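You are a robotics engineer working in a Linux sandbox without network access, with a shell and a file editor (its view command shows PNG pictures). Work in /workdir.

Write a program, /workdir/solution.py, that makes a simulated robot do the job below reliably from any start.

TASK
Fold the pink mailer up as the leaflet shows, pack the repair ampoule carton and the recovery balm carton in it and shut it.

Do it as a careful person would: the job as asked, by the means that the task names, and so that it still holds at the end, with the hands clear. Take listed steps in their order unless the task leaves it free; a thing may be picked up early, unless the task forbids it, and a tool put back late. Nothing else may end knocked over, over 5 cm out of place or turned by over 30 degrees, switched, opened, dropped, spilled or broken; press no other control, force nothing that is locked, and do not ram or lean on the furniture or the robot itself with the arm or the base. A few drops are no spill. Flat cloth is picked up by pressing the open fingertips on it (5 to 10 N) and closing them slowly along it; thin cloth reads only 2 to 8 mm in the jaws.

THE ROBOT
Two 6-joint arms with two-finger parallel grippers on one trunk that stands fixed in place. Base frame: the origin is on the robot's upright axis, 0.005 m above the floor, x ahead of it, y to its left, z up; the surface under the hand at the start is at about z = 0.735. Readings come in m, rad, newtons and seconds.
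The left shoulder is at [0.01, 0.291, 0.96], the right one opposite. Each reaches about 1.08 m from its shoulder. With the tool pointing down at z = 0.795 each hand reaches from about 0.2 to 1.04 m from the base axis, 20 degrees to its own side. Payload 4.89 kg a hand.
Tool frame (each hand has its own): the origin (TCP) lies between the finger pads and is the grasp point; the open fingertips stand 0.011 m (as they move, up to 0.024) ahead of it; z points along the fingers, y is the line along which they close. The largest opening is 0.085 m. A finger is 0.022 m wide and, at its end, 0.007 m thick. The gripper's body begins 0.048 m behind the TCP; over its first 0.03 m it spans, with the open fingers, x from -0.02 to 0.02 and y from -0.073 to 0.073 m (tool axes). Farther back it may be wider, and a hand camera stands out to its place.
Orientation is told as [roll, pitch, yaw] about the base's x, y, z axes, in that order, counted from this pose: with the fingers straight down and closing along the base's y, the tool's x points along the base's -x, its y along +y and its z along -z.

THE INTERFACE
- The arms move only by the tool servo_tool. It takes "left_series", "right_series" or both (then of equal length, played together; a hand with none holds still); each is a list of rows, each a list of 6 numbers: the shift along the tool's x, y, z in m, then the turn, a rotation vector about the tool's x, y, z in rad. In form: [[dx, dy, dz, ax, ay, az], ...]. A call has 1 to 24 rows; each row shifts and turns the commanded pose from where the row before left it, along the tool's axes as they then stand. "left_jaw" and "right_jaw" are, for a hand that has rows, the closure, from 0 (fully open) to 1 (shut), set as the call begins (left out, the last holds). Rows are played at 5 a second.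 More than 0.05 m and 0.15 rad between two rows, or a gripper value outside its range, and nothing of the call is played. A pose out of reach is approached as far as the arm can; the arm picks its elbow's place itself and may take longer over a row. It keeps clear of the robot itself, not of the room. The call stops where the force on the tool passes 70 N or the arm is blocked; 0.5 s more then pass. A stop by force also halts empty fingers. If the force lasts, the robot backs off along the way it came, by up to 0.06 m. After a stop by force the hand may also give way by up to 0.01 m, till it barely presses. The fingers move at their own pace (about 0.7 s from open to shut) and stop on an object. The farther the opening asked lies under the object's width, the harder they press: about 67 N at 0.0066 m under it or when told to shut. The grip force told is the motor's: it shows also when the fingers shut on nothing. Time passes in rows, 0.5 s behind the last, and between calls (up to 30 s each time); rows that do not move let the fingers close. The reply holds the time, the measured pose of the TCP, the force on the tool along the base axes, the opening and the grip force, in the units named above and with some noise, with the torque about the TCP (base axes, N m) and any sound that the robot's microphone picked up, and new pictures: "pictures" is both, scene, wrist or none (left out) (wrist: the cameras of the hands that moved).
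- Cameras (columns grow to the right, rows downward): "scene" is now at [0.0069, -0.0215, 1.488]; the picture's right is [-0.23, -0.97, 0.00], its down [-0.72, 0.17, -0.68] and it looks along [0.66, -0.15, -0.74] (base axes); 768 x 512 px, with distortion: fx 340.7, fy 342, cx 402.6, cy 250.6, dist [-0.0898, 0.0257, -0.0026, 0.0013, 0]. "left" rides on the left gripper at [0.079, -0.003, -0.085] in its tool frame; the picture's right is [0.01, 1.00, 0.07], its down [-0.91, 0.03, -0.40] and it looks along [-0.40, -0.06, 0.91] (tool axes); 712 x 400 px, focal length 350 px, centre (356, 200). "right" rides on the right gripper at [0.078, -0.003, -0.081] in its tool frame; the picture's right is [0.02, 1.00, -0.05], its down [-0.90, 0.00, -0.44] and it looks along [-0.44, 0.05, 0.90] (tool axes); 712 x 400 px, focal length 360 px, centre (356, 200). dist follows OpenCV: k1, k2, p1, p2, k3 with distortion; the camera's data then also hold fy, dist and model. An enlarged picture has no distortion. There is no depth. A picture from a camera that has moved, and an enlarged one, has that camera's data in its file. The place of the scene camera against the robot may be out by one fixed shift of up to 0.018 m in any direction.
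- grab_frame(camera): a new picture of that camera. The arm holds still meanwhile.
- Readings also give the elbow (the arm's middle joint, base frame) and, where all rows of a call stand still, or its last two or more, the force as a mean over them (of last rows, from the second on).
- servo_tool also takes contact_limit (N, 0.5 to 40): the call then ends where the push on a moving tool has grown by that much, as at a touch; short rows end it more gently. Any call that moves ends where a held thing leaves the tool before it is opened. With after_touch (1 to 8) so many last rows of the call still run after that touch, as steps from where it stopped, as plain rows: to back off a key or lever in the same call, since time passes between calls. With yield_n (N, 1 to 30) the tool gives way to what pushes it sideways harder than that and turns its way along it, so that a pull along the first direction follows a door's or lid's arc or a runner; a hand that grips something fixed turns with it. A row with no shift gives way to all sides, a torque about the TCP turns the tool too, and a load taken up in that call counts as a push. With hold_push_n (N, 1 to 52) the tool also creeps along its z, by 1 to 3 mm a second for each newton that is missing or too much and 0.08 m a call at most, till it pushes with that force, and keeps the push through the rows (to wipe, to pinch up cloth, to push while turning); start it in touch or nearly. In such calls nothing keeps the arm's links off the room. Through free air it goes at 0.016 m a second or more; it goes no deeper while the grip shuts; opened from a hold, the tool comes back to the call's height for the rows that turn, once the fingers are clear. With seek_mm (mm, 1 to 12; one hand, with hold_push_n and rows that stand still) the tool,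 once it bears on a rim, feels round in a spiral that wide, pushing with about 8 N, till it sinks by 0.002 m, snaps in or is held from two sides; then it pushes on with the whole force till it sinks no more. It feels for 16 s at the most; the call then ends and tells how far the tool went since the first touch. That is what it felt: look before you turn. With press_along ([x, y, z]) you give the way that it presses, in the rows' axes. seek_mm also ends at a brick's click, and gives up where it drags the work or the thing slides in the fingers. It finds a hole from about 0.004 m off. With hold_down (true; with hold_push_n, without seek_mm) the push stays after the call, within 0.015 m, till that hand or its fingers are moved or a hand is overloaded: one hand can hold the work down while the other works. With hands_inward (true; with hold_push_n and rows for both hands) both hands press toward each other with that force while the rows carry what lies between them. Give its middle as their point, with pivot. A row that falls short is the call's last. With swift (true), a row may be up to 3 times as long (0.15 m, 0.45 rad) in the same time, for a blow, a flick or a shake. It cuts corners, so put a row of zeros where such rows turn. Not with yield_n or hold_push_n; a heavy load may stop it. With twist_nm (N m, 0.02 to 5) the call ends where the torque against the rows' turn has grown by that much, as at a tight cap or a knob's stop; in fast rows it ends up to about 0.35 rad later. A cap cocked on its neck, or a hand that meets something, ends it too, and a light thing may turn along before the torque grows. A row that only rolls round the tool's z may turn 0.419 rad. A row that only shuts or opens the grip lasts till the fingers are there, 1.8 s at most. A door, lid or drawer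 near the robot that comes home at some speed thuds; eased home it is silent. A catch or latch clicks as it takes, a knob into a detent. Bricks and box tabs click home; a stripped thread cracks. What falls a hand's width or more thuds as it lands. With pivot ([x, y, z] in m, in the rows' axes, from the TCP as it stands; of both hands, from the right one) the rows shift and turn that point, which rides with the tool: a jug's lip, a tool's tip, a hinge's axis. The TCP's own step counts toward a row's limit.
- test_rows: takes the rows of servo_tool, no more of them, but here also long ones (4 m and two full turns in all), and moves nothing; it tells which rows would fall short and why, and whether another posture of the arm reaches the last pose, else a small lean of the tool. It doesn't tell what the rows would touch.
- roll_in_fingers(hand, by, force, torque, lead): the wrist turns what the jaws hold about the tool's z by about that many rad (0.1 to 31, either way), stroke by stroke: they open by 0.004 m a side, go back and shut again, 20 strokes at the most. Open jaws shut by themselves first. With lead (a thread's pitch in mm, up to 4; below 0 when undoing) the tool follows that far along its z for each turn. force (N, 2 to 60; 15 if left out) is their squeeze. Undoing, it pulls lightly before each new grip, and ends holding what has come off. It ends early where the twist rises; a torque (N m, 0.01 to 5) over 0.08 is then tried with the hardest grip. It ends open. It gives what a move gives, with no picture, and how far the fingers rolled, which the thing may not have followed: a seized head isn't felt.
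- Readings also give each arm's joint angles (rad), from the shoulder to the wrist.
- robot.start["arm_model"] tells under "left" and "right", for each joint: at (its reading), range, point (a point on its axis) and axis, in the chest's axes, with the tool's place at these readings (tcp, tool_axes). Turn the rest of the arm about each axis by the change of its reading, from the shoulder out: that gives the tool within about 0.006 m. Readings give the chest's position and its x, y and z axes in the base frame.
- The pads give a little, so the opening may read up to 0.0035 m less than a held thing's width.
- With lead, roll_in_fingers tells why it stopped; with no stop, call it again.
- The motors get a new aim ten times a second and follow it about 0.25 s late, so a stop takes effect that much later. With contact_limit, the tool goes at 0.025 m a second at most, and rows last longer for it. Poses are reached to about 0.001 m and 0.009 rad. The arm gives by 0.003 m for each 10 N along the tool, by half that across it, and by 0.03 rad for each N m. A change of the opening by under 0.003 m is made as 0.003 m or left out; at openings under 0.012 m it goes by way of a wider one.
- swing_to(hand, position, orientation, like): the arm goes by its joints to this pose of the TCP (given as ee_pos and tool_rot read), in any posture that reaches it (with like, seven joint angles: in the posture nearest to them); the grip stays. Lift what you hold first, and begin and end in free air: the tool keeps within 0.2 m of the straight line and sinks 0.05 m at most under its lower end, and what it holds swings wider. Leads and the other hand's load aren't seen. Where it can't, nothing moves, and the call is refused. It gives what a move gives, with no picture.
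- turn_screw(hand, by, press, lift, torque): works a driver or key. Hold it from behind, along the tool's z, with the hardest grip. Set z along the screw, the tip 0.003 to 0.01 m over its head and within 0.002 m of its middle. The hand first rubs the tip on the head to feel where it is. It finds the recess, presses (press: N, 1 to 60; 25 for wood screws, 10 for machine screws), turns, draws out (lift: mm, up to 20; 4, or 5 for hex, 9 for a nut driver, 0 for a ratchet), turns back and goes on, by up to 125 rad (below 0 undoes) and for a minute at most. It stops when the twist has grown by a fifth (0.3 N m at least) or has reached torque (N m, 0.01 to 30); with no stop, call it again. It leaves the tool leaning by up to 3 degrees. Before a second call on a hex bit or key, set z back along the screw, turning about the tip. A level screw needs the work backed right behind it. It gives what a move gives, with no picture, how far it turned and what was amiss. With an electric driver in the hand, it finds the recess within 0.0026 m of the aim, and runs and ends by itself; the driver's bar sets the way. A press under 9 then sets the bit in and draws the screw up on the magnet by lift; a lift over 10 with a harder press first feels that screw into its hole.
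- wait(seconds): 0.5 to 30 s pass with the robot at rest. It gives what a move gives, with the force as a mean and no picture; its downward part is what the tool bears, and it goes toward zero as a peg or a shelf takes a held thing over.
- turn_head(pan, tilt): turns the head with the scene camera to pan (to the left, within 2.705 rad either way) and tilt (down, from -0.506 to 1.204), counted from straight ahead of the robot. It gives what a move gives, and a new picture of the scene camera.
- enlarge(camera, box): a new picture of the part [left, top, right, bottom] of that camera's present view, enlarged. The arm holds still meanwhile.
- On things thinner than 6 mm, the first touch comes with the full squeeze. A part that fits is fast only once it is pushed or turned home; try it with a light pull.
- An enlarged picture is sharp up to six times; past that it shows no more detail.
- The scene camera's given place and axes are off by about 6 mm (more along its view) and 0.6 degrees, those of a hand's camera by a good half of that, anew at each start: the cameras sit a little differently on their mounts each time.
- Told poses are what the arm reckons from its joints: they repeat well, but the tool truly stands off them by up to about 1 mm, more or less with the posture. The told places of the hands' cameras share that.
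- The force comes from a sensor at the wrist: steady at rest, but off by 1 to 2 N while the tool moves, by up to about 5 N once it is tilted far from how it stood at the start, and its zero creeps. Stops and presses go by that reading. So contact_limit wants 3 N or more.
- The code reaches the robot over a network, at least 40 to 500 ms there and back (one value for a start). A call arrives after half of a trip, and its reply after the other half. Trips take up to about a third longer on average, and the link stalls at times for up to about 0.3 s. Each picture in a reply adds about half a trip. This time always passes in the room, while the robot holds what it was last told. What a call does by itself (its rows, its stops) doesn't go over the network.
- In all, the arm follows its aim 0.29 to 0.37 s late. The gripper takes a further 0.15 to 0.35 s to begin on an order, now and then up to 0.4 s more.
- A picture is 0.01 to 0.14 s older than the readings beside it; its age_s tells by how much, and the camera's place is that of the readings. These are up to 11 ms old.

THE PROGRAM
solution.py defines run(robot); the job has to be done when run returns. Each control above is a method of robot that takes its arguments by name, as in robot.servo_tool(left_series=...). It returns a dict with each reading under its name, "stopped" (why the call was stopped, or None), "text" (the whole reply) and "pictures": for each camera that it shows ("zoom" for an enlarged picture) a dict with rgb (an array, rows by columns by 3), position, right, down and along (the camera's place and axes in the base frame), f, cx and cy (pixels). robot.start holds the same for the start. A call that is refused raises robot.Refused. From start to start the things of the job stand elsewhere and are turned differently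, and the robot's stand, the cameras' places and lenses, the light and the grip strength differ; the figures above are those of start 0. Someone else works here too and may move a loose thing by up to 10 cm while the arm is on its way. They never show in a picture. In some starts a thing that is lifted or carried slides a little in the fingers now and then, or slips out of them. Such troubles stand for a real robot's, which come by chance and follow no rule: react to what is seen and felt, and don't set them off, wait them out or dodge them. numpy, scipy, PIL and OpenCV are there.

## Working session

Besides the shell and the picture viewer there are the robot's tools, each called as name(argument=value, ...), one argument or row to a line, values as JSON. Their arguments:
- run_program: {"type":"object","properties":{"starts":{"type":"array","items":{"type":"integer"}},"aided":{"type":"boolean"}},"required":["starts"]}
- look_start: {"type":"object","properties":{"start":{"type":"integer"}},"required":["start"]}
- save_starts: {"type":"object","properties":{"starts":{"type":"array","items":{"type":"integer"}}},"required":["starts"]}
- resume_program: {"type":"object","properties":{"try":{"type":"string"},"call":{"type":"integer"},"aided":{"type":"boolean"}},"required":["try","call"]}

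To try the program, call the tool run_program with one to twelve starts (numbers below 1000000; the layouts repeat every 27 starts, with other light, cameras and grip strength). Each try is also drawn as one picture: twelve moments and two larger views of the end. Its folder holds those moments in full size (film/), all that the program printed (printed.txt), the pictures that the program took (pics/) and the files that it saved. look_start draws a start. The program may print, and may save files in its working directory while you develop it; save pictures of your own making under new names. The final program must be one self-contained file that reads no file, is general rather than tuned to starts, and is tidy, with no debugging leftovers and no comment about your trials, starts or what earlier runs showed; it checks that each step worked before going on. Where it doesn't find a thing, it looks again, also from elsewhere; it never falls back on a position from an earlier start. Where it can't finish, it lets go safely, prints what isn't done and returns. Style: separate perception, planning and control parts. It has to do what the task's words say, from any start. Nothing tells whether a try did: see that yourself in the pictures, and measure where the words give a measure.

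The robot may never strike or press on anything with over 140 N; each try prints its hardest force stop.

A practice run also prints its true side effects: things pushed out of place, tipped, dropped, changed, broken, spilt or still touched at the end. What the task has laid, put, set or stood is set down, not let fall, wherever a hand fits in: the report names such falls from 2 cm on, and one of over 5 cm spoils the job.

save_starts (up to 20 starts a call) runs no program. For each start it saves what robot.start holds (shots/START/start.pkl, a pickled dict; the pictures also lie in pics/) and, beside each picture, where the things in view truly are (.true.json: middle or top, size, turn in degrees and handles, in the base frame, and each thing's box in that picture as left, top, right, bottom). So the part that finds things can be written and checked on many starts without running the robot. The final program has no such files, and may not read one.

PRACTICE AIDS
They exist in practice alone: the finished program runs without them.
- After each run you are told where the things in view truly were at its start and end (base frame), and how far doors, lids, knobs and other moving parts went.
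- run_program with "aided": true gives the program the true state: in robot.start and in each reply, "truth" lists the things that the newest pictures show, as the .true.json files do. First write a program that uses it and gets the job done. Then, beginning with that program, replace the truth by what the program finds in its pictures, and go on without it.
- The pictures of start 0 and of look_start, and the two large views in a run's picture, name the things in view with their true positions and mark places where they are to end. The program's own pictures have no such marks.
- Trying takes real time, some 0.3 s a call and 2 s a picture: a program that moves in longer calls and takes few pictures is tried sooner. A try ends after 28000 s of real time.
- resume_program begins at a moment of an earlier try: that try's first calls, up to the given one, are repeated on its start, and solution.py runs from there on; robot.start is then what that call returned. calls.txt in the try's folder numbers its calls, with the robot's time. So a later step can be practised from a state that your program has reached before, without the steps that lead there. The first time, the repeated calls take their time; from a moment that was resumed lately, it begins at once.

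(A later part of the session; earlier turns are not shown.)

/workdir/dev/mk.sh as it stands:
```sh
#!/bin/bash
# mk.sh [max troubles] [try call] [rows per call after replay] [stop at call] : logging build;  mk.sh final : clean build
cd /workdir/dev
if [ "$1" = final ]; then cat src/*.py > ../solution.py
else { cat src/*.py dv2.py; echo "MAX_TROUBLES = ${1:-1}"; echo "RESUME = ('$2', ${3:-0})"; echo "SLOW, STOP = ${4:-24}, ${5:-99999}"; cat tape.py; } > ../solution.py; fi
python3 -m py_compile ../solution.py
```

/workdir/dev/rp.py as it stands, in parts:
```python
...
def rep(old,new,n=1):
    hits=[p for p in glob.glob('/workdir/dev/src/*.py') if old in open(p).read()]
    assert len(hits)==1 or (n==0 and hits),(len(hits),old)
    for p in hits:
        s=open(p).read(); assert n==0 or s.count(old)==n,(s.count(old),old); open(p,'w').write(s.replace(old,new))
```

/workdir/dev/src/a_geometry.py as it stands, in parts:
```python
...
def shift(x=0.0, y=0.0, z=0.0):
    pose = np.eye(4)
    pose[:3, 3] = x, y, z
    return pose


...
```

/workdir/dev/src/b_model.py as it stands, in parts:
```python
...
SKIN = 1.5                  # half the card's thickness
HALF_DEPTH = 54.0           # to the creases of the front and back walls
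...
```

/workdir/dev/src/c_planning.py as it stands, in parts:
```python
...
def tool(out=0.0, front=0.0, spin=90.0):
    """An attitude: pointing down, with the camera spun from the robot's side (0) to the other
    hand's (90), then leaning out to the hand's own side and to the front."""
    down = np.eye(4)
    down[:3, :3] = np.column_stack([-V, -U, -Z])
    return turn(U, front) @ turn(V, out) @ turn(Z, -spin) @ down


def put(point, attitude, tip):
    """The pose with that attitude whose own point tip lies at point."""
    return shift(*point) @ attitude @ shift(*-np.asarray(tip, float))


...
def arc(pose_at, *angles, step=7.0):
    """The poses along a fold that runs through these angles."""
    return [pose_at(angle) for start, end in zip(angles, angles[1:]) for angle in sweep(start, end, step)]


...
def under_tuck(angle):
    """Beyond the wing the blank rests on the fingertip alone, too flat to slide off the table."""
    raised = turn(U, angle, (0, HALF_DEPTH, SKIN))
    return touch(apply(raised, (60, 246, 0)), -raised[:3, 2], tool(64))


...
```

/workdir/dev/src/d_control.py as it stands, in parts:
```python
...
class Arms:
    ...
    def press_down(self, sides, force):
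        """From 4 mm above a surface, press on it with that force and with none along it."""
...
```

```bash
cd /workdir/dev; cat src/c_planning.py src/d_control.py
```

```text
# ============================================================================
# Planning
# ============================================================================
# Poses of the tool in the mailer's frame, written for the right hand and mirrored for the left.

OPEN, SHUT = 85.0, 0.0
ORIGIN, TIP, HEEL, TOE = (0, 0, 0), (0, 0, 24), (-11, 0, 24), (11, 0, 24)
PAD = 6.5


def finger_reach(opening):
    """How far the fingertips stand ahead of the tool's origin."""
    return np.sqrt(57.49 ** 2 - (opening / 2 - 5.7) ** 2) - 33.1


def tool(out=0.0, front=0.0, spin=90.0):
    """An attitude: pointing down, with the camera spun from the robot's side (0) to the other
    hand's (90), then leaning out to the hand's own side and to the front."""
    down = np.eye(4)
    down[:3, :3] = np.column_stack([-V, -U, -Z])
    return turn(U, front) @ turn(V, out) @ turn(Z, -spin) @ down


def put(point, attitude, tip):
    """The pose with that attitude whose own point tip lies at point."""
    return shift(*point) @ attitude @ shift(*-np.asarray(tip, float))


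def touch(point, normal, attitude):
    """The pose in which the shut fingertips touch a surface at that point."""
    facing = attitude[:3, :3].T @ normal
    half = np.array([TOE[0], PAD])
    contact = -half * np.clip(facing[:2] / 0.3, -1, 1)
    overlap = half @ np.abs(facing[:2]) + contact @ facing[:2]
    return put(point + overlap * normal, attitude, (*contact, TIP[2]))


def for_hand(side, pose):
    return np.diag([side, 1, 1, 1]) @ pose @ np.diag([1, side, 1, 1])


def arc(pose_at, *angles, step=7.0):
    """The poses along a fold that runs through these angles."""
    return [pose_at(angle) for start, end in zip(angles, angles[1:]) for angle in sweep(start, end, step)]


SHOULDER = np.array([60.0, -420.0, 960.0])
HAND_LENGTH, WRIST_OFFSET, WRIST_LINK, LONGEST_STRETCH = 242.0, 134.0, 100.0, 805.0


def stretch(side, pose):
    """How far a pose in the base frame takes the forearm's end from the shoulder."""
    wrist = pose[:3, 3] - HAND_LENGTH * pose[:3, 2] - SHOULDER * (1, side, 1)
    azimuth = heading(wrist) - side * np.degrees(np.arcsin(min(1, WRIST_OFFSET / np.hypot(*wrist[:2]))))
    plane = np.array([(cos(azimuth), sin(azimuth), 0), Z])
    ahead, up = plane @ pose[:3, 2]
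    return np.linalg.norm(plane @ wrist - WRIST_LINK * np.array([-up, ahead]) / np.hypot(ahead, up))


def within_reach(side, pose, spare=0.0):
    """The pose, leaned about the fingertips towards the robot as far as the arm needs it."""
    axis = np.cross(pose[:3, 2], (1, 0, 0))
    for lean in range(40):
        leaned = turn(axis / np.linalg.norm(axis), lean, apply(pose, TIP)) @ pose
        if stretch(side, leaned) + spare < LONGEST_STRETCH:
            break
    return leaned


PARKED = put((300, -60, 180), tool(15, spin=0), TIP)
OVERVIEW = put((150, -60, 310), tool(15, spin=0), TIP)
SIDE_VIEW = put((210, 60, 270), tool(45), TIP)
LID_VIEW = put((210, 0, 110), tool(70), TIP)
LOOKOUTS = (PARKED, shift(20, 110, 60) @ PARKED, OVERVIEW, shift(120, 0, 80) @ PARKED)


# --- Sliding the blank until its front wall overhangs the table

EDGE_DISTANCE = 70.0


def on_side_flap(height):
    return put((125, 0, height), tool(20), HEEL)


def work_place(edge, obstacles):
    """The place on the table's edge, and a later turn, that leave room for the hands and suit both arms."""
    def cost(choice):
        place = choice[0] @ turn(Z, choice[1])
        spots = [apply(inverse(place), obstacle) for obstacle in obstacles]
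        crowding = [np.interp(v, (70, 150, 300), (345, 270, 220)) - abs(u) for u, v, _ in spots]
        straining = [stretch(side, place @ for_hand(side, farthest)) - LONGEST_STRETCH for side in SIDES]
        return np.sum(np.square([*np.maximum(crowding + straining, 0), 0.08 * place[1, 3], 0.5 * choice[1]]))

    farthest = shift(70, 20) @ behind_wing(-25)
    places = [edge @ shift(along, EDGE_DISTANCE) for along in range(-150, 151, 10)]
    return min(((place, yaw) for place in places for yaw in range(-15, 16, 3)), key=cost)


# --- Back wall

FROM_FRONT = turn(Z, 15) @ tool(front=60, spin=0)


def on_overhang(height):
    return put((30, -104, height), FROM_FRONT, TOE)


def on_floor(height):
    return put((-10, -20, height), FROM_FRONT, TOE)


def under_tuck(angle):
    """Beyond the wing the blank rests on the fingertip alone, too flat to slide off the table."""
    raised = turn(U, angle, (0, HALF_DEPTH, SKIN))
    return touch(apply(raised, (60, 246, 0)), -raised[:3, 2], tool(64))


# --- Front wall, by which the mailer is also held

WALL_GAP = 30.0


def on_floor_from_side(height):
    return put((30, -10, height), tool(30, spin=0), (0, -PAD, TIP[2]))


def under_front_wall(angle):
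    point = apply(turn(U, -angle, (0, -HALF_DEPTH, SKIN)), (30, -104, 0))
    return put(point, turn(Z, 30) @ tool(front=45, spin=0), HEEL)


def on_front_wall(angle=90.0, radius=59.0):
    upright = put((45, -HALF_DEPTH, SKIN + radius), tool(50), ORIGIN)
    return turn(U, 90 - angle, (0, -HALF_DEPTH, SKIN)) @ upright


# --- Ears

FRONT, BACK = -1, 1
EARS_GAP = 26.0


def behind_ear(end, wall, angle, radius=38.0):
    """The hand swerves as the ear nears its wall, so that the knuckles clear that wall."""
    outside = 11 * cos(angle) - radius * sin(angle)
    height = max(24, (23 + outside * cos(wall)) / sin(wall))
    upright = (EAR_CREASE + radius * cos(angle) + SKIN * sin(angle), end * (HALF_DEPTH + outside), height)
    point = apply(turn(U, end * (wall - 90), (0, end * HALF_DEPTH, SKIN)), upright)
    return put(point, turn(Z, -end * np.interp(angle, (70, 150), (0, 27))) @ tool(45), TOE)


def on_ears(back_ear, back_wall, radius=61.0):
    """One fingertip on each ear of a side; the back one draws its ear and the back wall upright."""
    angle = back_wall - np.interp(back_wall, (70, 90), (53, 56.5))
    point = (np.interp(back_wall, (70, 78, 90), (EAR_CREASE + 30 * cos(back_ear), 87, 85)),
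             HALF_DEPTH - radius * sin(angle), SKIN + radius * cos(angle))
    return put(point, tool(15), (0, EARS_GAP / 2 + PAD, finger_reach(EARS_GAP)))


# --- Side walls

LOWER_PAD, UPPER_NAIL = (0, -OPEN / 2, finger_reach(OPEN)), (0, PAD, TIP[2])


def scoop(u, height, blade=LOWER_PAD):
    """A fingertip as a shovel: the lower one of the open hand, or the upper one of the shut hand."""
    return put((u, 0, height), tool(45, spin=0), blade)


def under_side_flap(angle, radius=112.0, blade=LOWER_PAD):
    return scoop(HALF_WIDTH + radius * cos(angle) + SKIN * sin(angle), SKIN + radius * sin(angle), blade)


ROLL_GAP = 48.0
PINCHES = ((29, 24, 0), (26, 15, 0), (20, 15, 1), (14, 20, 2), (14, 24, -1), (7, 24, -1))


def over_wall_top(angle):
    """The inner finger pushes nearly end on, as an open finger curls under a load on its back."""
    radius = np.interp(angle, (0, 60, 110), (47, 42, 34))
    point = (HALF_WIDTH - 7 * sin(angle / 2) - radius * sin(angle) + 8.5 * cos(angle), 0,
             RIM + 7 * cos(angle / 2) + radius * cos(angle) + 8.5 * sin(angle))
    return put(point, tool(np.clip(85 - angle, 0, 50), spin=0), (0, ROLL_GAP / 2 + 5, finger_reach(ROLL_GAP) - 5))


def astride_side_wall(gap, height, lean):
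    """The outer finger lies against the outer wall while the inner one closes in."""
    return put((HALF_WIDTH + 2, 0, height), tool(lean, spin=0), (0, -gap / 2, finger_reach(gap)))


def on_wall_top(height):
    return put((84, 0, height), tool(spin=0), TIP)


# --- Cartons (in the carton's frame, the same for both hands)

CARTON_VIEW = put((0, 30, 110), tool(spin=0), TIP)


def carton_grip(carton):
    return put((0, -14, 5), tool(spin=0), (0, 0, finger_reach(carton.width)))


def berth(side, carton, push, height):
    """A carton's place against the back wall, rolled so that the knuckles clear the side wall."""
    place = shift(side * 35, HALF_DEPTH - SKIN - carton.length / 2 + push, height)
    return place @ turn(V, -side * 13, (-side * carton.width / 2, 0, 0))


# --- Lid

WING_GAP, WING_PINCH, TUCK_GAP = 70.0, 10.0, 42.0


def on_lid_side(back=0.0):
    return put((57, HALF_DEPTH, 128), tool(55), TIP) @ shift(z=-back)


def behind_wing(angle):
    point = (WING_CREASE + 40 * cos(angle) + 6 * sin(angle), HALF_DEPTH - 40 * sin(angle) + 6 * cos(angle), RIM + 50)
    return put(point, tool(65), (0, -WING_GAP / 2 - 3, finger_reach(WING_GAP) - 4))


def astride_lid(gap):
    return put((48, HALF_DEPTH + SKIN, RIM + 50), tool(65), (0, gap / 2, finger_reach(gap) - 4))


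def along_lid(lean):
    return np.array([0, -sin(lean), cos(lean)])


def off_lid(lean):
    return np.array([0, cos(lean), sin(lean)])


def lid_point(lid, radius):
    return (0, HALF_DEPTH, RIM) + radius * along_lid(lid)


def on_tuck(tuck):
    return touch(lid_point(0, LID) + 45 * along_lid(tuck) + SKIN * off_lid(tuck), off_lid(tuck), tool(55, spin=0))


def behind_box(gap):
    return touch((55, HALF_DEPTH + SKIN + gap, 38), V, turn(Z, 10) @ tool(62, spin=0))


def astride_tuck(lid, front):
    """One fingertip on the lid and one on the tuck flap, which it folds farther the more the hand leans."""
    point = lid_point(lid, 70) + SKIN * off_lid(lid) - 30 * U
    return put(point, tool(30, front), (HEEL[0], TUCK_GAP / 2, finger_reach(TUCK_GAP)))


def over_tuck(height):
    return shift(0, 9, height - 134.5) @ astride_tuck(0, 0)


def on_lid(lid):
    return touch(lid_point(lid, 92) + (25, 0, SKIN), Z, tool(30, 20, spin=0))


def beside_box(gap, tilt=0.0):
    level = touch((HALF_WIDTH + SKIN + gap, -38, 40), U, tool(60, 14))
    return turn(U, -tilt, (0, HALF_DEPTH + SKIN, 0)) @ level


def clear_of_edge(frame, edge, margin=18.0):
    corners = apply(inverse(edge) @ frame, PANELS["floor"].outline)
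    return shift(*edge[:3, 1] * max(0, margin - corners[:, 1].min())) @ frame


# ============================================================================
# Control
# ============================================================================

TOOL_AT_ZERO = np.diag([-1.0, 1.0, -1.0])
MAX_ROWS = 24
SHORTEST_STROKE = 3.1


class Arms:
    """Moves both hands through poses in the base frame and keeps the newest readings."""

    def __init__(self, robot):
        self.robot = robot
        self.reading = robot.start
        self.aim = {side: self.pose(side) for side in SIDES}
        self.clicks = 0

    def pose(self, side):
        pose = shift(*1000 * np.array(self.reading[HAND[side] + "_ee_pos"]))
        told = Rotation.from_euler("xyz", self.reading[HAND[side] + "_tool_rot"])
        pose[:3, :3] = told.as_matrix() @ TOOL_AT_ZERO
        return pose

    def force(self, side):
        return np.array(self.reading[HAND[side] + "_force"])

    def opening(self, side):
        return 1000 * self.reading[HAND[side] + "_width"]

    def squeeze(self, side):
        return self.reading[HAND[side] + "_grasp_force"]

    def move(self, paths, jaws=None, step=45.0, rest=0, carrying=False, **options):
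        """Play one pose or a list of poses per hand, at most step mm a row; jaws are openings in mm.

        Returns False if a touch that was asked for ended the move.
        """
        jaws = jaws or {}
        tracks = self._interpolate({**{side: self.aim[side] for side in jaws}, **paths}, step, rest)
        while len(next(iter(tracks.values()))) > 1:
            order = {HAND[side] + "_series": self._rows(track[:MAX_ROWS + 1]) for side, track in tracks.items()}
            order.update({HAND[side] + "_jaw": float(1 - gap / OPEN) for side, gap in jaws.items()})
            self.reading = self.robot.servo_tool(**order, **options)
            stop, text = self.reading["stopped"], self.reading["text"]
            self.clicks += "".join(re.findall("heard:.*", text)).count("click")
            if stop:
                row = int(re.search(r"row (\d+)", stop + " row 1").group(1))
                ahead = {**self.aim, **{side: track[min(row, len(track) - 1):] for side, track in tracks.items()}}
                self.aim = {side: self.pose(side) for side in SIDES}
                if "contact_limit" in options and "changed" in stop:
                    return False
                if carrying or "left the tool" not in stop:
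                    raise Failure("a move " + stop)
                # Card that springs away from the pads also counts as having left the tool.
                tracks = self._interpolate(ahead, step, rest)
                continue
            for side, track in tracks.items():
                tracks[side] = track = track[min(MAX_ROWS, len(track) - 1):]
                self.aim[side] = self.pose(side) if HAND[side] + " hand out of reach" in text else track[0]
            for side, track in tracks.items():
                if np.linalg.norm(track[0][:3, 3] - self.aim[side][:3, 3]) > 30:
                    raise Failure(f"the {HAND[side]} hand cannot reach its place")
                track[0] = self.aim[side]
        return True

    def _interpolate(self, paths, step, rest):
        paths = {side: [within_reach(side, pose) for pose in np.reshape(path, (-1, 4, 4))]
                 for side, path in paths.items()}
        tracks = {side: [self.aim[side]] for side in paths}
        for index in range(max(map(len, paths.values()))):
            legs, count = {}, 1
            for side, path in paths.items():
                leg = inverse(tracks[side][-1]) @ path[min(index, len(path) - 1)]
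                spin = Rotation.from_matrix(leg[:3, :3]).as_rotvec(degrees=True)
                legs[side] = tracks[side][-1], leg[:3, 3], spin
                size = max(np.linalg.norm(leg[:3, 3]) / step, np.linalg.norm(spin) / 8)
                count = max(count, int(np.ceil(size - 1e-6)))
            for side, (start, way, spin) in legs.items():
                tracks[side] += [start @ shift(*way * part) @ turn(spin, part)
                                 for part in np.arange(1, count + 1) / count]
        return {side: track + track[-1:] * rest for side, track in tracks.items()}

    @staticmethod
    def _rows(track):
        legs = [inverse(before) @ after for before, after in zip(track, track[1:])]
        return [np.r_[leg[:3, 3] / 1000, Rotation.from_matrix(leg[:3, :3]).as_rotvec()].round(7).tolist()
                for leg in legs]

    def set_jaws(self, jaws, rest=0):
        self.move({}, jaws, rest=rest)

    def grip_gently(self, side, width):
        """Close on a frail thing a little farther each time, in short strokes: a long one ends in a blow."""
        for gap in width + np.arange(3, -10, -1.5):
            for strokes in (3, 2, 1, 0):
                self.set_jaws({side: gap + strokes * SHORTEST_STROKE})
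            if self.squeeze(side) > 6.5:
                return True
        return False

    def lift(self, sides, height, **options):
        return self.move({side: shift(z=height) @ self.aim[side] for side in sides}, **options)

    def press_down(self, sides, force):
        """From 4 mm above a surface, press on it with that force and with none along it."""
        self.lift(sides, 0, rest=2)
        zero = {side: self.force(side) for side in sides}
        self.lift(sides, -6.5, step=2.5, rest=2)
        for _ in range(5):
            goals = {}
            for side in sides:
                felt = self.force(side) - zero[side]
                if abs(felt[2] - force) > 0.15 * force or np.hypot(*felt[:2]) > 1.5:
                    along = felt[:2] * force / max(felt[2], force / 4)
                    goals[side] = shift(*0.25 * along, 0.4 * (felt[2] - force)) @ self.aim[side]
            if not goals:
                return
            self.move(goals, step=3, rest=2)
```

```bash
cd /workdir/dev; cat src/e_job.py
```

```text
SIDE_WALL = ("outer", "top", "inner")


class Job:
    """The leaflet's steps. Each checks its result and raises Failure if it has to be done again."""

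    def __init__(self, robot):
        self.arms = Arms(robot)
        self.eyes = Eyes(robot)
        self.frame = None       # of the mailer
        self.edge = None        # of the table
        self.swivel = 0         # by which the mailer is to be turned once it is held
        self.folds = {}         # the creases' angles, as last seen or as expected
        self.holder = None      # the hand that has the front wall
        self.way_back = {}      # for a hand with a carton, the path that puts it back
        self.berths = {}        # the side of the box in which each packed carton lies

    def steps(self):
        yield "find the mailer", self.survey
        yield "raise the back wall", self.raise_back_wall
        yield "raise the front wall", self.raise_front_wall
        for side in (RIGHT, LEFT):
            yield f"fold in the {HAND[side]} ears", partial(self.fold_ears, side)
        for side in SIDES:
            yield f"raise the {HAND[side]} outer wall", partial(self.raise_outer_wall, side)
        for side in SIDES:
            yield f"lock the {HAND[side]} inner wall", partial(self.lock_inner_wall, side)
        for name in CARTONS:
            yield f"pack the {name}", partial(self.pack, name)
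        yield "fold the tuck flap", self.fold_tuck
        for side in SIDES:
            yield f"fold the lid's {HAND[side]} wing", partial(self.fold_wing, side)
        yield "shut the lid", self.shut_lid

    # --- Moves and looks that all steps share

    def go(self, paths, jaws=None, **options):
        placed = {side: self.frame @ for_hand(side, np.array(path)) for side, path in paths.items()}
        return self.arms.move(placed, jaws, **options)

    def park(self, *sides):
        paths = {}
        for side in sides or SIDES:
            raised = for_hand(side, inverse(self.frame) @ self.arms.aim[side])
            raised[2, 3] = max(raised[2, 3], 140)
            paths[side] = [raised, PARKED]
        self.go(paths)

    def look(self, *creases):
        """Find the mailer again, and how far these creases are folded."""
        for margin in (50, 200):
            corners = apply(self.frame, np.vstack(faces(self.folds)))
            view = self.eyes.zoom(np.vstack([corners + margin * way for way in (U, -U, V, -V)]))
            fit = find_mailer(view, self.frame, self.folds, creases)
            if fit:
                self.frame, self.folds = fit.frame, fit.folds
                return
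        raise Failure("the mailer is not to be seen as expected")

    def expect(self, crease, least):
        if self.folds.get(crease, 0) < least:
            raise Failure(f"the {crease} crease stands at {self.folds.get(crease, 0):.0f} degrees")

    def pinch(self, side, name):
        self.arms.set_jaws({side: SHUT})
        if not 1.5 < self.arms.opening(side) < 6:
            raise Failure(f"the fingers missed the {name}")

    def hold(self, side):
        """Have this hand hold the front wall upright, taking it over from the other if need be."""
        if self.holder == side and self.arms.opening(side) > 1.5:
            return
        if self.holder and self.arms.opening(self.holder) < 1.5:
            raise Failure("the front wall slipped from the fingers")
        angle = 90 if self.holder else self.folds.get("front", 0)
        near = on_front_wall(angle, 100)
        self.go({side: [shift(z=np.interp(angle, (0, 90), (90, 40))) @ near, near]}, {side: WALL_GAP})
        self.go({side: on_front_wall(angle)}, step=15)
        self.pinch(side, "front wall")
        self.let_go()
        self.holder = side
        if angle < 89:
            self.go({side: arc(on_front_wall, angle, 90)})
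        self.folds["front"] = 90

    def let_go(self):
        side, self.holder = self.holder, None
        if side:
            self.arms.set_jaws({side: WALL_GAP})
            self.park(side)

    def carry(self, frame):
        """Slide the held mailer to another place."""
        self.arms.move({self.holder: frame @ inverse(self.frame) @ self.arms.aim[self.holder]}, step=10)
        self.frame = frame

    def withdraw(self):
        """Put back what is carried, let go of the mailer and take the hands away."""
        way_back, self.way_back, self.holder = self.way_back, {}, None
        for side, path in way_back.items():
            if self.arms.squeeze(side) > 5:
                self.arms.move({side: path[:-1]}, step=25)
                self.arms.move({side: path[-1]}, step=5, contact_limit=4)
        self.arms.set_jaws({side: min(OPEN, self.arms.opening(side) + 16) for side in SIDES})
        if self.frame is not None:
            self.park()

    # --- Finding things

    def survey(self):
        """Find the blank, feel the table's height, and line up all three cameras on the blank."""
        for pan in (None, 0.0, 0.5, -0.5):
            if pan is not None:
                self.eyes.turn_head(pan, 0.8)
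            self.frame = find_blank(self.eyes.grab("scene"))
            if self.frame is not None:
                break
        else:
            raise Failure("no pink blank is in sight")

        self.go(both([on_side_flap(120), on_side_flap(30)]), both(SHUT))
        for side in SIDES:
            if self.go({side: on_side_flap(-30)}, step=5, contact_limit=4):
                raise Failure("the table was not felt under the blank")
        self.frame[2, 3] = np.mean([apply(self.arms.pose(side), HEEL)[2] for side in SIDES]) - 2 * SKIN - 0.5
        self.arms.lift(SIDES, 80)

        views, facing = [], shift(*self.frame[:3, 3]) @ turn(Z, -90)
        for pose in (OVERVIEW, SIDE_VIEW, PARKED):
            self.arms.move({side: facing @ for_hand(side, pose) for side in SIDES}, both(OPEN))
            if pose is not PARKED:
                views += [self.eyes.grab(camera) for camera in HAND.values()]
        views.append(self.eyes.zoom(apply(self.frame, np.vstack(faces({})))))
        fit = fit_outline(views, self.frame, {}, calibrate=True)
        if fit.misfit > 0.8:
            raise Failure("the cameras disagree about the blank")
        self.frame, self.eyes.mounts = fit.frame, fit.mounts
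        self.edge = find_table_edge(views[2:4], self.frame)
        if self.edge is None:
            raise Failure("the table's front edge is not in sight")

    def spot_carton(self, name, views):
        """The carton as the nearest of these cameras sees it, or None."""
        sights = [(view, find_carton(view, self.frame @ shift(y=100), CARTONS[name])) for view in views]
        sights = [(np.linalg.norm(eye_in(view, carton.frame)), carton) for view, carton in sights if carton]
        return min(sights, key=lambda sight: sight[0])[1] if sights else None

    def hand_views(self):
        return [self.eyes.grab(camera) for camera in HAND.values()]

    # --- Walls

    def slide_to_edge(self):
        views = self.hand_views()
        cartons = [self.spot_carton(name, views) for name in CARTONS]
        goal, self.swivel = work_place(self.edge, [carton.frame[:3, 3] for carton in cartons if carton])
        for _ in range(4):
            way = inverse(self.frame) @ goal
            (along, across), yaw = way[:2, 3], heading(way[:, 0])
            if abs(along) < 15 and abs(across) < 4 and abs(yaw) < 1.5:
                return
            self.go(both([on_side_flap(80), on_side_flap(20), on_side_flap(7)]), both(SHUT))
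            self.arms.press_down(SIDES, 8)
            lag = 1 + 4 / np.linalg.norm([along, across, 2 * yaw])
            drags = [self.frame @ shift(part * along, part * across) @ turn(Z, part * yaw) @ inverse(self.frame)
                     for part in sweep(0, lag, 0.15)]
            self.arms.move({side: np.array(drags) @ self.arms.aim[side] for side in SIDES}, step=10)
            self.arms.lift(SIDES, 30, step=15)
            self.frame = goal
            self.park()
            self.look()
        raise Failure("the blank does not stay at the table's edge")

    def raise_back_wall(self):
        """Tip the blank over the table's edge, reach under its lid and fold it up from there."""
        if self.folds.get("back", 0) < 45:
            self.slide_to_edge()
            lifter = self.nearer_hand()
            presser = -lifter
            beside = shift(55) @ under_tuck(7)
            self.go({presser: [on_overhang(110), on_overhang(30)],
                     lifter: [shift(z=90) @ beside, shift(z=30) @ beside]}, both(SHUT))
            self.go({presser: [on_overhang(6), on_overhang(-10)], lifter: beside}, step=5)
            self.go({lifter: under_tuck(7)}, step=14)
            self.go({presser: on_overhang(5)}, step=3)
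            self.go({presser: [on_overhang(30), on_floor(30)]})
            self.go({presser: on_floor(7)}, step=8)
            self.arms.press_down([presser], 22)
            self.frame = self.frame @ shift(y=-3)
            self.go({lifter: arc(under_tuck, 7, 141, 66, 141, 66, 141, 60)})
            self.go({lifter: [shift(60) @ under_tuck(60), shift(180) @ under_tuck(60)],
                     presser: [on_floor(15), shift(0, -30) @ on_floor(40)]})
            self.folds["back"] = 65
            self.park()
            self.look("back")
        self.expect("back", 45)

    def nearer_hand(self):
        return min(SIDES, key=lambda side: stretch(side, self.frame @ for_hand(side, under_tuck(7))))

    def raise_front_wall(self):
        """Push the overhanging wall up from below, then take hold of it and fold it past upright."""
        presser = self.nearer_hand()
        lifter, below = -presser, under_front_wall(-24)
        if self.folds.get("front", 0) < 35:
            self.go({presser: [shift(100, 0, 0) @ on_floor_from_side(110), on_floor_from_side(30)]}, {presser: SHUT})
            self.go({presser: on_floor_from_side(7)}, step=8)
            self.arms.press_down([presser], 25)
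            self.go({lifter: [shift(0, -28, 100) @ below, shift(0, -28) @ below, below]}, {lifter: SHUT})
            self.go({lifter: [*arc(under_front_wall, -24, 105, 40), shift(0, -50, 10) @ under_front_wall(40)]})
            self.go({presser: [on_floor_from_side(30), shift(100) @ on_floor_from_side(110)]})
            self.folds["front"] = 50
            self.park()
            self.look("front")
            self.expect("front", 35)
        self.hold(lifter)
        self.go({lifter: arc(on_front_wall, 90, 120, 90)})
        self.carry(self.frame @ shift(y=12) @ turn(Z, self.swivel))
        self.swivel = 0
        self.look("front")
        self.expect("front", 70)

    def fold_ears(self, side):
        self.hold(-side)
        for ear in (partial(behind_ear, BACK, self.folds["back"]), partial(behind_ear, FRONT, 90)):
            self.go({side: [shift(40, 0, 70) @ ear(-25, 75), shift(z=35) @ ear(-25, 75), ear(-35)]}, {side: SHUT})
            self.go({side: [*arc(ear, -35, *[164, 165, 75] * 3, step=13), shift(70, 0, 15) @ ear(75)]})
        ears = [f"{HAND[side]} {end} ear" for end in ("front", "back")]
        self.folds.update(dict.fromkeys(ears, 82))
        self.park(side)
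        self.look("back", *ears)
        for name in ears:
            self.expect(name, 40)

    def raise_outer_wall(self, side):
        """Tilt the mailer until the side flap leaves the table, shovel under it and lift it."""
        holder, name = -side, HAND[side] + " outer"
        self.hold(holder)
        held = for_hand(holder, inverse(self.frame) @ self.arms.aim[holder])
        foot, tilt = (92, 8.5) if self.folds.get(HAND[holder] + " outer", 0) > 20 else (222, 6)

        def tilted(angle):
            return turn(V, angle, (foot, 0, 0)) @ held

        def leaning(angle):
            return turn(U, angle, (0, -HALF_DEPTH, SKIN)) @ held

        self.go({side: [scoop(250, 110), scoop(245, 40)]}, {side: OPEN})
        self.go({holder: arc(tilted, 0, tilt, step=1.5), side: scoop(235, 10)})
        self.go({side: scoop(203, 10)}, step=12)
        self.go({holder: arc(tilted, tilt, 0, step=1.5) + arc(leaning, 0, 25)})
        self.go({side: arc(under_side_flap, 5, 100)})
        self.go({side: [*arc(under_side_flap, 100, 30, step=10), shift(110) @ under_side_flap(30)]})
        self.go({holder: arc(leaning, 25, 0)})
        self.folds[name] = 40
        self.park(side)
        self.look(name, "back")
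        self.expect(name, 12)

    def lock_inner_wall(self, side):
        """Roll the inner wall over the ears and press its tabs into the floor's slots."""
        other = -side
        ears = partial(on_ears, self.folds[HAND[other] + " back ear"])
        if self.folds.get(HAND[other] + " outer", 0) > 75:
            self.hold(other)
        else:
            self.hold(side)
            back = np.clip(self.folds["back"], 35, 80)
            self.go({other: [ears(back, 150), ears(back, 74)]}, {other: EARS_GAP})
            self.go({other: [ears(back), *arc(ears, back, 90), shift(z=-3) @ ears(90)]}, step=3)
            self.let_go()

        lifting = partial(under_side_flap, radius=107, blade=UPPER_NAIL)
        self.go({side: [shift(45, 0, 100) @ lifting(7), shift(40) @ lifting(7), lifting(7), *arc(lifting, 7, 85, 62)]},
                {side: SHUT})
        self.arms.set_jaws({side: ROLL_GAP})
        self.go({side: [*arc(over_wall_top, -10, 110, step=10), shift(10) @ astride_side_wall(ROLL_GAP, 26, 0)]}, step=7)
        self.arms.clicks = 0
        for gap, height, lean in PINCHES:
            self.go({side: astride_side_wall(gap, height, lean)}, {side: gap}, step=2, rest=1)
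        for _ in range(8):
            if self.arms.clicks >= 2 or self.arms.force(side)[2] > 60:
                break
            self.arms.lift([side], -6, step=2, rest=1)
        self.go({side: astride_side_wall(gap, 16, 0)}, step=6)
        self.arms.set_jaws({side: 26})
        self.go({side: on_wall_top(85)})
        if self.arms.clicks:
            self.arms.set_jaws({side: SHUT})
            self.go({side: [on_wall_top(height) for height in (68, 58, 57, 75)]}, step=5)
        if not self.holder:
            self.go({other: shift(0, -10, 60) @ ears(90)}, step=10)
        self.let_go()
        self.folds.update({f"{HAND[side]} {name}": 90 if self.arms.clicks else 50 for name in SIDE_WALL})
        if self.arms.clicks:
            self.folds.update({name: 89 for name in ("front", "back", HAND[side] + " front ear", HAND[side] + " back ear")})
        self.park()
        self.look(HAND[side] + " outer")
        self.expect(HAND[side] + " outer", 75)

    # --- Cartons

    def seek_carton(self, name):
        for lookout in LOOKOUTS:
            self.go(both(lookout), both(OPEN))
            carton = self.spot_carton(name, self.hand_views())
            if carton:
                return carton
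        raise Failure(f"the {name} is not in sight")

    def is_packed(self, name):
        view = self.eyes.zoom(apply(self.frame, np.vstack(faces(self.folds))))
        return shows_inside(view, self.frame, CARTONS[name])

    def pick_up(self, name):
        carton = self.seek_carton(name)
        side = RIGHT if apply(inverse(self.frame), carton.frame[:3, 3])[0] > 0 else LEFT
        self.park(-side)
        for _ in range(3):
            self.arms.move({side: carton.frame @ CARTON_VIEW})
            before, carton = carton, find_carton(self.eyes.grab(HAND[side]), carton.frame, CARTONS[name], (170, 170))
            if not carton:
                raise Failure(f"the {name} is no longer where it was")
            if np.linalg.norm(carton.frame[:3, 3] - before.frame[:3, 3]) < 10:
                break
        grip = carton.frame @ carton_grip(carton)
        self.arms.move({side: shift(z=24) @ grip}, {side: carton.width + 24}, step=30)
        if not self.arms.move({side: grip}, step=5, contact_limit=6):
            raise Failure(f"the fingers did not get round the {name}")
        if not self.arms.grip_gently(side, carton.width):
            raise Failure(f"the fingers closed beside the {name}")
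        return side, carton

    def pack(self, name):
        """Lay the carton in crosswise, lining the box up by a light push on its lid."""
        if name in self.berths and self.is_packed(name):
            return
        hand, carton = self.pick_up(name)
        taken = [side for other, side in self.berths.items() if other != name]
        side = self.berths[name] = -taken[0] if taken else hand
        grip = carton_grip(carton)

        def over_berth(push, height):
            return self.frame @ berth(side, carton, push, height) @ grip

        beside = [self.frame @ shift(hand * 230, -25, height) @ grip for height in (12, 85)]
        route = [carton.frame @ grip, shift(z=12) @ carton.frame @ grip, *beside, over_berth(-25, 85), over_berth(-8, 74)]
        self.way_back = {hand: route[::-1]}
        self.arms.move({hand: route}, step=30, carrying=True)
        self.arms.move({hand: [over_berth(4, 72), over_berth(2.5, 72)]}, step=5, carrying=True)
        self.arms.move({hand: over_berth(2.5, 1)}, step=5, carrying=True, contact_limit=4)
        if self.arms.pose(hand)[2, 3] > over_berth(0, 18)[2, 3]:
            raise Failure(f"the {name} did not go down to the box's floor")
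        self.way_back = {}
        self.arms.set_jaws({hand: self.arms.opening(hand) + 6})
        self.arms.move({hand: [over_berth(2.5, 25), over_berth(0, 80)]}, step=20)
        self.park()
        self.look()
        if not self.is_packed(name):
            raise Failure(f"the {name} is not to be seen in the box")

    # --- Lid

    def fold_tuck(self):
        """One hand keeps the lid upright while the other folds its tuck flap."""
        side = self.nearer_hand()
        self.go({side: on_lid_side(85), -side: [shift(150, -20) @ on_tuck(-25), shift(110) @ on_tuck(-25)]},
                {side: WALL_GAP, -side: SHUT})
        self.go({side: on_lid_side()}, step=15)
        self.pinch(side, "lid")
        self.go({-side: [on_tuck(-25), *arc(on_tuck, -25, 121, 122, 40, step=12), shift(200, 0, 10) @ on_tuck(40)]})
        self.arms.set_jaws({side: WALL_GAP})
        self.go({side: on_lid_side(85)})
        self.folds["tuck"] = 60
        self.park()
        self.look("tuck")
        self.expect("tuck", 35)

    def fold_wing(self, side):
        """Fold the wing flat onto the lid twice, so that it springs back no farther than square."""
        name, start = HAND[side] + " wing", behind_wing(-25)
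        self.hold(-side)
        self.go({side: [shift(90, -40, 30) @ start, shift(70) @ start, start]}, {side: WING_GAP})
        for angle in (-25, 60):
            self.go({side: arc(behind_wing, angle, 140, step=12)})
            self.go({side: astride_lid(30)}, {side: 30}, step=8)
            self.go({side: astride_lid(WING_PINCH)}, {side: WING_PINCH}, step=5, rest=3)
            self.arms.set_jaws({side: WING_GAP})
            self.go({side: arc(behind_wing, 135, 60, step=13)})
        self.go({side: shift(90, 0, 30) @ behind_wing(60)})
        self.folds[name] = 95
        self.park(side)
        self.look(name)
        self.expect(name, 65)

    def lead_tuck_in(self, side):
        """One hand backs the box while the other brings the lid down with its tuck flap folded in."""
        self.folds.update({"lid": 75, "tuck": 100})
        self.go({side: [shift(150) @ over_tuck(235), over_tuck(225), over_tuck(200)],
                 -side: [shift(130, 0, 60) @ behind_box(15), shift(70) @ behind_box(15), behind_box(12)]},
                {side: TUCK_GAP, -side: SHUT})
        self.go({-side: behind_box(0)}, step=4)
        self.go({side: [over_tuck(158), *(astride_tuck(lid, lid - 22) for lid in sweep(18, 64, 4)),
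                        astride_tuck(66, 0), astride_tuck(78, 0)]}, step=7)
        self.arms.lift([side], 80)

    def press_lid(self, side, force):
        """Whether the lid went all the way down under that force."""
        self.go({side: [on_lid(45), on_lid(60)]}, {side: SHUT})
        self.go({side: arc(on_lid, 60, 96, step=3)}, contact_limit=force)
        short = self.arms.pose(side)[2, 3] - (self.frame @ on_lid(90))[2, 3]
        self.arms.lift([side], 15, step=3)
        self.park()
        self.look()
        return short < 4

    def settle_cartons(self):
        """Tip the box back between two fingers, so that the cartons slide out from under the tuck flap."""
        self.go(both([shift(z=80) @ beside_box(25), beside_box(12)]), both(SHUT))
        self.go(both([beside_box(-3.5), *arc(partial(beside_box, -3.5), 0, 32, 0), beside_box(8)]), step=4)
        self.park()
        self.look()

    def look_at_lid(self):
        side = self.nearer_hand()
        self.go({side: LID_VIEW}, {side: OPEN})
        self.folds = Overlay(self.eyes.grab(HAND[side]), self.frame).best_lid(self.frame, self.folds)
        self.park(side)

    def shut_lid(self):
        if self.holder:
            self.carry(clear_of_edge(self.frame, self.edge))
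            self.let_go()
            self.look()
        side = self.nearer_hand()
        if self.folds.get("lid", 0) >= TUCKED:
            self.look_at_lid()
        if self.folds.get("lid", 0) < TUCKED:
            self.lead_tuck_in(side)
        if not self.press_lid(side, 10):
            self.settle_cartons()
            self.press_lid(side, 30)
        self.look_at_lid()
        self.expect("lid", 84)


def run(robot):
    job = Job(robot)
    steps = list(job.steps())
    for index, (name, step) in enumerate(steps):
        for attempt in range(4):
            try:
                if attempt and index:
                    job.look("front", "back")
                step()
                break
            except (Failure, robot.Refused) as trouble:
                print(f"Trouble trying to {name}: {trouble}")
                with suppress(Failure, robot.Refused):
                    job.withdraw()
        else:
            print("Not done: " + "; ".join(name for name, _ in steps[index:]))
            return
    print("The mailer is folded, packed and shut.")
```

```bash
cd /workdir/dev; cat dv2.py tape.py sm.sh lg.sh rp.py ct.py; cat ld.py; ls /workdir /workdir/dev
```

```text
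# ---- dev logging (truth is only printed, never used)
np.set_printoptions(suppress=True, linewidth=200, precision=1)
import inspect as _ins, time as _time
_SHORT = lambda n: ''.join(w[0] for w in n.split()[2:]).upper() if n.split()[-1] != 'wing' else n.split()[2][0].upper()+'Wg'
class _Spy:
    def __init__(s, robot):
        s.r = robot; s.start = robot.start; s.Refused = robot.Refused; s.old = {}; s.note(robot.start); s.f = open('log.txt', 'w'); s.job = None
    def note(s, r): s.seen = {t['name']: t for t in r.get('truth') or []}
    def log(s, *a): print(s.r.count, *a, file=s.f, flush=True)
    def true_frame(s):
        d = s.seen; t = d['pink mailer']; c = np.array(t['centre'])*1000; M = shift(*c)@turn(Z, t['yaw'])
        L = {'front wall': (0,-54), 'back wall': (0,54), 'left outer wall': (-90.7,0), 'right outer wall': (90.7,0)}
        for k, g in (('left', -1), ('right', 1)):
            if abs(d.get(f'pink mailer {k} outer wall', {}).get('now', 9)) < 1: L[k+' wall top'] = (g*153.7, 0); L[k+' inner wall'] = (g*160.7, 0)
        A = [(0,0)]; B = [c[:2]]
        for n, p in L.items():
            if 'pink mailer '+n in d: A.append(p); B.append(np.array(d['pink mailer '+n]['pivot'][:2])*1000)
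        A = np.array(A)@[1,1j]; B = np.array(B)@[1,1j]
        if len(A) > 3:
            w = ((B-B.mean())*(A-A.mean()).conj()).sum(); w /= abs(w); o = B.mean()-w*A.mean()
            M = shift(o.real, o.imag, c[2]) @ turn(Z, np.degrees(np.angle(w)))
        return M
    def state(s):
        A = {_SHORT(n): t['now'] for n, t in sorted(s.seen.items()) if 'now' in t and 'mailer' in n}
        ch = {n: v for n, v in A.items() if abs(v-s.old.get(n, 0)) > 2.5}; s.old.update(ch); o = ' '.join(f"{n}={v:.0f}" for n, v in ch.items())
        if 'pink mailer' in s.seen and s.job and s.job.frame is not None:
            D = inverse(s.job.frame)@s.true_frame(); o += f" @{D[0,3]:.0f},{D[1,3]:.0f},{D[2,3]-2:.0f} y{heading(D[:,0]):.1f}".replace('-0,','0,').replace('-0 ','0 ')
            if s.seen['pink mailer']['tilt']: o += f" t{s.seen['pink mailer']['tilt']}"
        return o
    def __getattr__(s, name):
        def call(**kw):
            r = getattr(s.r, name)(**kw); s.note(r)
            if name == 'servo_tool':
                fr = next((f for f in _ins.stack(0)[1:] if f.function not in ('move','go','lift','set_jaws')))
                odd = [l for l in r['text'].split('\n') if not l.startswith(('time_s','left_','right_','chest','head pan','stopped','stops so')) and 'joints allow' not in l]
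                if r['stopped']: odd.insert(0, 'STOP ' + r['stopped'][11:70])
                odd = ' | '.join(odd).replace(', approached as far as the arm can','').replace(' (1 is at the shoulder)','')
                R = s.job.frame[:3,:3].T if s.job.frame is not None else np.eye(3)
                s.log(f'{fr.function[-12:]}:{fr.lineno-fr.frame.f_code.co_firstlineno}', *[f"{h[0]}{','.join(str(int(round(x))) for x in R@r[h+'_force'])} w{1000*r[h+'_width']:.0f}" for h in ('left','right') if h+'_series' in kw or np.linalg.norm(r[h+'_force']) > 6], s.state(), '!'+odd[:170] if odd else '')
                if 'reach' in odd: print(s.r.count, fr.function, odd[:150])
            return r
        return call
_look = Job.look
def _look2(self, *c):
    spy = self.arms.robot; before = spy.__dict__.get('lastfolds', {})
    try: _look(self, *c)
    finally: spy.log('LOOK', ' '.join(f"{k.replace('left ','l').replace('right ','r').replace(' ','')}:{v:.0f}" for k, v in self.folds.items() if k in c or abs(v-before.get(k,0)) > 3), spy.state()); spy.lastfolds = dict(self.folds)
Job.look = _look2
_init = Job.__init__
def _init2(self, robot): _init(self, robot); robot.job = self
Job.__init__ = _init2
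_withdraw = Job.withdraw
def _withdraw2(self):
    spy = self.arms.robot; spy.log('TROUBLE', _sys.exc_info()[1]); spy.troubles = spy.__dict__.get('troubles', 0)+1; print('at call', spy.r.count)
    if spy.troubles > MAX_TROUBLES: raise KeyboardInterrupt
    _withdraw(self)
Job.withdraw = _withdraw2
_run0 = run
def run(robot):
    with suppress(KeyboardInterrupt): _run0(_Spy(robot))
_fm = find_mailer
def find_mailer(view, frame, folds, creases):
    with open('looks.pkl', 'ab') as f: _pk.dump((dict(vars(view), rgb=view.rgb.astype('u1')), frame, dict(folds), creases), f)
    return _fm(view, frame, folds, creases)
_lal = Job.look_at_lid
def _lal2(self):
    _lal(self); self.arms.robot.log('LOOK LID', self.folds['lid'], 'true', self.arms.robot.seen.get('pink mailer lid', {}).get('now'))
Job.look_at_lid = _lal2

# ---- dev harness: record replies, replay the first N on a resumed try
import pickle as _pk, sys as _sys, io as _io
class Tape:
    def __init__(s, robot, src, n):
        s._r = robot; s.Refused = robot.Refused; s._old = []; s.count = 0; s._out = _sys.stdout
        s._f = open('tape.pkl', 'wb'); s.start = robot.start
        if src:
            f = open(f'/workdir/runs/{src}/tape.pkl', 'rb'); s.start = _pk.load(f)
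            s._old = [_pk.load(f) for _ in range(n)]; _sys.stdout = _io.StringIO()
        _pk.dump(dict(s.start), s._f)
    def __getattr__(s, name):
        def call(**kw):
            s.count += 1
            if s.count > STOP: raise KeyboardInterrupt
            if s._old:
                nm, k, r = s._old.pop(0)
                same = nm == name and k.keys() == kw.keys() and all(k[a] == kw[a] or (np.shape(k[a]) == np.shape(kw[a]) and not isinstance(k[a], str) and np.allclose(k[a], kw[a], atol=2e-5)) for a in k)
                if not same: print('REPLAY DIFFERS at', s.count, nm, name, file=s._out)
                if not s._old: _sys.stdout = s._out
            else:
                try: r = getattr(s._r, name)(**kw)
                except s.Refused as e: r = str(e)
            _pk.dump((name, kw, r), s._f); s._f.flush()
            if isinstance(r, str): raise s.Refused(r)
            return r
        return call
_run = run
def run(robot):
    _run(Tape(robot, *RESUME))

_move0 = Arms.move
def move(self, *a, **k):
    global MAX_ROWS
    if self.robot.r.count >= RESUME[1]: MAX_ROWS = SLOW
    return _move0(self, *a, **k)
Arms.move = move
#!/bin/bash
for r in /workdir/runs/$1*; do echo == $r; grep -E "LOOK|TROUB|!" $r/log.txt | grep -v -E "survey:13|pack:.*changed" | cut -c1-150; done
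#!/bin/bash
# lg.sh run_startS from [to]
d=/workdir/runs/$1; [ -d $d ] || d=$(ls -d $d* | head -1)
awk -v a=${2:-0} -v b=${3:-9999} '$1>=a && $1<=b' $d/log.txt | grep -v -E "press_down:(2|4) " | cut -c1-150
import glob
def rep(old,new,n=1):
    hits=[p for p in glob.glob('/workdir/dev/src/*.py') if old in open(p).read()]
    assert len(hits)==1 or (n==0 and hits),(len(hits),old)
    for p in hits:
        s=open(p).read(); assert n==0 or s.count(old)==n,(s.count(old),old); open(p,'w').write(s.replace(old,new))
import sys
from ld import *
T=load(sys.argv[1])
old={}
for i in range(int(sys.argv[2]),min(len(T)-1,int(sys.argv[3]))+1):
    n,k,r=T[i]
    if isinstance(r,str) or not truth(r,'pink mailer'): continue
    o=[]
    for nm in ('repair ampoule carton','recovery balm carton'):
        t=truth(r,nm)
        if not t: continue
        I=inverse(tframe(r)); C=shift(*1000*np.array(t['centre']))
        s=np.r_[apply(I,C[:3,3]),t['yaw']-truth(r,'pink mailer')['yaw'],t.get('tilt') or 0]
        if nm not in old: o.append(str(t['size']))
        if nm not in old or np.abs(s-old[nm]).max()>1.5: old[nm]=s; o.append(nm[:3]+' '+' '.join(f'{x:.0f}' for x in s))
    if o: print(i,*o)
import pickle, json, glob
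exec(''.join(open(f).read() for f in sorted(glob.glob('/workdir/dev/src/*.py'))))
np.set_printoptions(suppress=True,precision=2,linewidth=200)
def shot(i):
    s=pickle.load(open(f'/workdir/shots/{i}/start.pkl','rb')); T={}
    for c in ('left','right','scene'): T.update({t['name']:t for t in json.load(open(f'/workdir/shots/{i}/pics/000_{c}.true.json'))['things']})
    m=T['pink mailer']; return s,T,shift(*1000*np.array(m['centre'])-(0,0,2))@turn(Z,m['yaw'])
def sheet(ims, cols):
    ims=[np.clip(i if i.ndim==3 else np.dstack([i]*3),0,255).astype('u1') for i in ims]
    h=max(i.shape[0] for i in ims); w=max(i.shape[1] for i in ims)
    ims=[np.pad(i,((0,h+2-i.shape[0]),(0,w+2-i.shape[1]),(0,0))) for i in ims]; ims+=[0*ims[0]]*(-len(ims)%cols)
    cv2.imwrite('/workdir/pics/m.png',np.vstack([np.hstack(ims[k:k+cols]) for k in range(0,len(ims),cols)])[...,::-1])
def load(run):
    f=open(glob.glob(f'/workdir/runs/{run}/tape.pkl')[0],'rb'); out=[('start',{},pickle.load(f))]
    try:
        while 1: out.append(pickle.load(f))
    except EOFError: return out
def views(T):
    return [View(p, 'scene' if c=='zoom' else c) for n,k,r in T[1:] if not isinstance(r,str) for c,p in (r.get('pictures') or {}).items()]
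def draw(v,F,folds):
    im=np.ascontiguousarray(v.rgb.astype('u1'))
    for f in faces(folds,eye_in(v,F)): cv2.polylines(im,[(v.project(apply(F,f))*16).astype('i4')],True,(0,90,255),1,cv2.LINE_AA,4)
    return im
def truth(r,n): return next((t for t in r.get('truth',[]) if t['name']==n),None)
def tframe(r): m=truth(r,'pink mailer'); return shift(*1000*np.array(m['centre'])-(0,0,2))@turn(Z,m['yaw'])
/workdir:
__pycache__
dev
pics
runs
shots
solution.py
start0

/workdir/dev:
ct.py
dry.py
dry2.py
dv.py
dv2.py
e1.py
e2.py
e3.py
e4.py
e5.py
e6.py
edges.pkl
f1.py
f2.py
f3.py
ik.py
ld.py
lg.sh
lib.py
lk.py
mk.sh
mont.py
old
r.py
rect.py
rp.py
s1.py
sm.sh
src
tape.py
top.py
tp.py
```

```bash
cd /workdir/dev; cp -r src old/src_048; ls /workdir/runs | tail -12; ./lg.sh 044_start11 20 90
```

```text
040_start11
041_start1
042_start1
043_start1
044_start1
044_start11
044_start2
044_start3
045_start2
046_start2
047_start2
048_start11
20 press_down:14 l0,0,9 w0 r-1,2,8 w0  @0,1,0 y-0.1 
21 lide_to_edge:14 l-2,0,8 w0 r-2,4,10 w0  @22,-59,0 y-20.1 
22 lide_to_edge:15 l-1,-1,2 w0 r-2,1,0 w0  @22,-59,0 y-20.0 
23 park:6 l0,-1,1 w0 r-2,1,0 w0  @-5,13,0 y5.7 
24 LOOK   @-1,0,0 y-0.0
25 lide_to_edge:9 l-1,0,2 w0 r-2,1,0 w0  @-1,0,0 y-0.1 
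28 press_down:14 l0,-2,8 w0 r-3,-1,9 w0  @-1,1,0 y-0.1 
29 press_down:14 l0,0,9 w0 r-2,1,8 w0  @-1,1,0 y-0.1 
30 lide_to_edge:14 l-2,0,8 w0 r-1,3,8 w0  @3,-10,0 y-4.8 
31 lide_to_edge:15 l0,-1,2 w0 r-2,1,0 w0  @3,-11,0 y-4.8 
32 park:6 l0,-1,1 w0 r-2,0,0 w0  @0,2,0 y1.0 
33 LOOK   @-1,0,0 y-0.1
34 se_back_wall:7 l-1,-2,5 w0 r-1,0,1 w0  @-1,0,0 y-0.2 
35 se_back_wall:9 l-1,-2,4 w0 r-1,-1,3 w0 FW=-3 @-1,-6,29 y-0.2 t22 
36 se_back_wall:10 l-1,-3,5 w0  @-1,-6,29 y-0.2 t22 
37 se_back_wall:11 r-1,-1,0 w0  @1,-5,6 y-1.1 t5 
38 se_back_wall:12 r-1,-1,0 w0  @1,-5,6 y-1.2 t5 
39 se_back_wall:13 r-1,0,1 w0 FW=-1 @2,-5,5 y-1.4 t4 
42 press_down:14 r0,-2,22 w0  @1,-5,0 y-1.5 
43 se_back_wall:16 l-1,-2,5 w0 r3,-1,22 w0 BW=110 @17,-6,0 y-7.5 
44 se_back_wall:16 l-1,-3,4 w0 r2,-2,22 w0 BW=59 L=1 @17,-6,0 y-7.5 
45 se_back_wall:16 l-1,-2,4 w0 r2,-2,22 w0  @17,-6,0 y-7.6 
46 se_back_wall:16 l-1,-2,5 w0 r2,-2,22 w0  @17,-6,0 y-7.6 
47 se_back_wall:17 l0,-2,5 w0 r-1,0,0 w0  @17,-7,0 y-7.3 
48 park:6 l1,0,2 w0 r-2,1,0 w0  @17,-7,0 y-7.3 
49 LOOK back:56 tuck:4  @-1,0,0 y-0.1
50 e_front_wall:5 l0,-1,2 w0  @-1,0,0 y-0.1 
51 e_front_wall:6 l0,-1,2 w0  @-1,0,0 y-0.1 
54 press_down:14 l-3,-3,23 w0  @0,0,0 y-0.3 
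55 press_down:14 l-1,-1,26 w0  @0,0,0 y-0.3 
56 e_front_wall:8 l0,-1,26 w0 r-2,-1,0 w0  @0,1,0 y-0.2 
57 e_front_wall:9 l-1,-1,25 w0 r-1,0,0 w0 FW=32 @-1,26,0 y12.2 
58 e_front_wall:9 l-1,0,25 w0 r-1,0,0 w0  @-1,26,0 y12.2 
59 e_front_wall:10 l1,-1,2 w0  @-2,25,0 y12.2 
60 park:6 l1,-1,2 w0 r-2,0,0 w0  @-2,25,0 y12.2 
61 LOOK front:33  @-1,0,0 y-0.1
61 TROUBLE the front crease stands at 33 degrees
```

```bash
cd /workdir/dev; cat > /tmp/ed.py <<'EOF'
from rp import rep
rep("(60, 246, 0)), -raised", "(48, 246, 0)), -raised")
rep("beside = shift(55) @ under_tuck(7)", "beside = shift(67) @ under_tuck(7)")
rep("arc(under_tuck, 7, 141, 66, 141, 66, 141, 60)", "arc(under_tuck, 7, 138, 66, 138, 66, 138, 60)")
rep("[shift(60) @ under_tuck(60), shift(180) @ under_tuck(60)]", "[shift(72) @ under_tuck(60), shift(190) @ under_tuck(60)]")
rep("self.arms.press_down([presser], 22)", "self.arms.press_down([presser], 28)")
rep("self.arms.press_down([presser], 25)", "self.arms.press_down([presser], 38)")
rep("put((30, -10, height), tool(30, spin=0)", "put((10, -10, height), tool(30, spin=0)")
rep("(0, -HALF_DEPTH, SKIN)), (30, -104, 0))", "(0, -HALF_DEPTH, SKIN)), (25, -104, 0))")
EOF
PYTHONPATH=. python3 /tmp/ed.py && ./mk.sh 0; echo done
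```

```text
done
```

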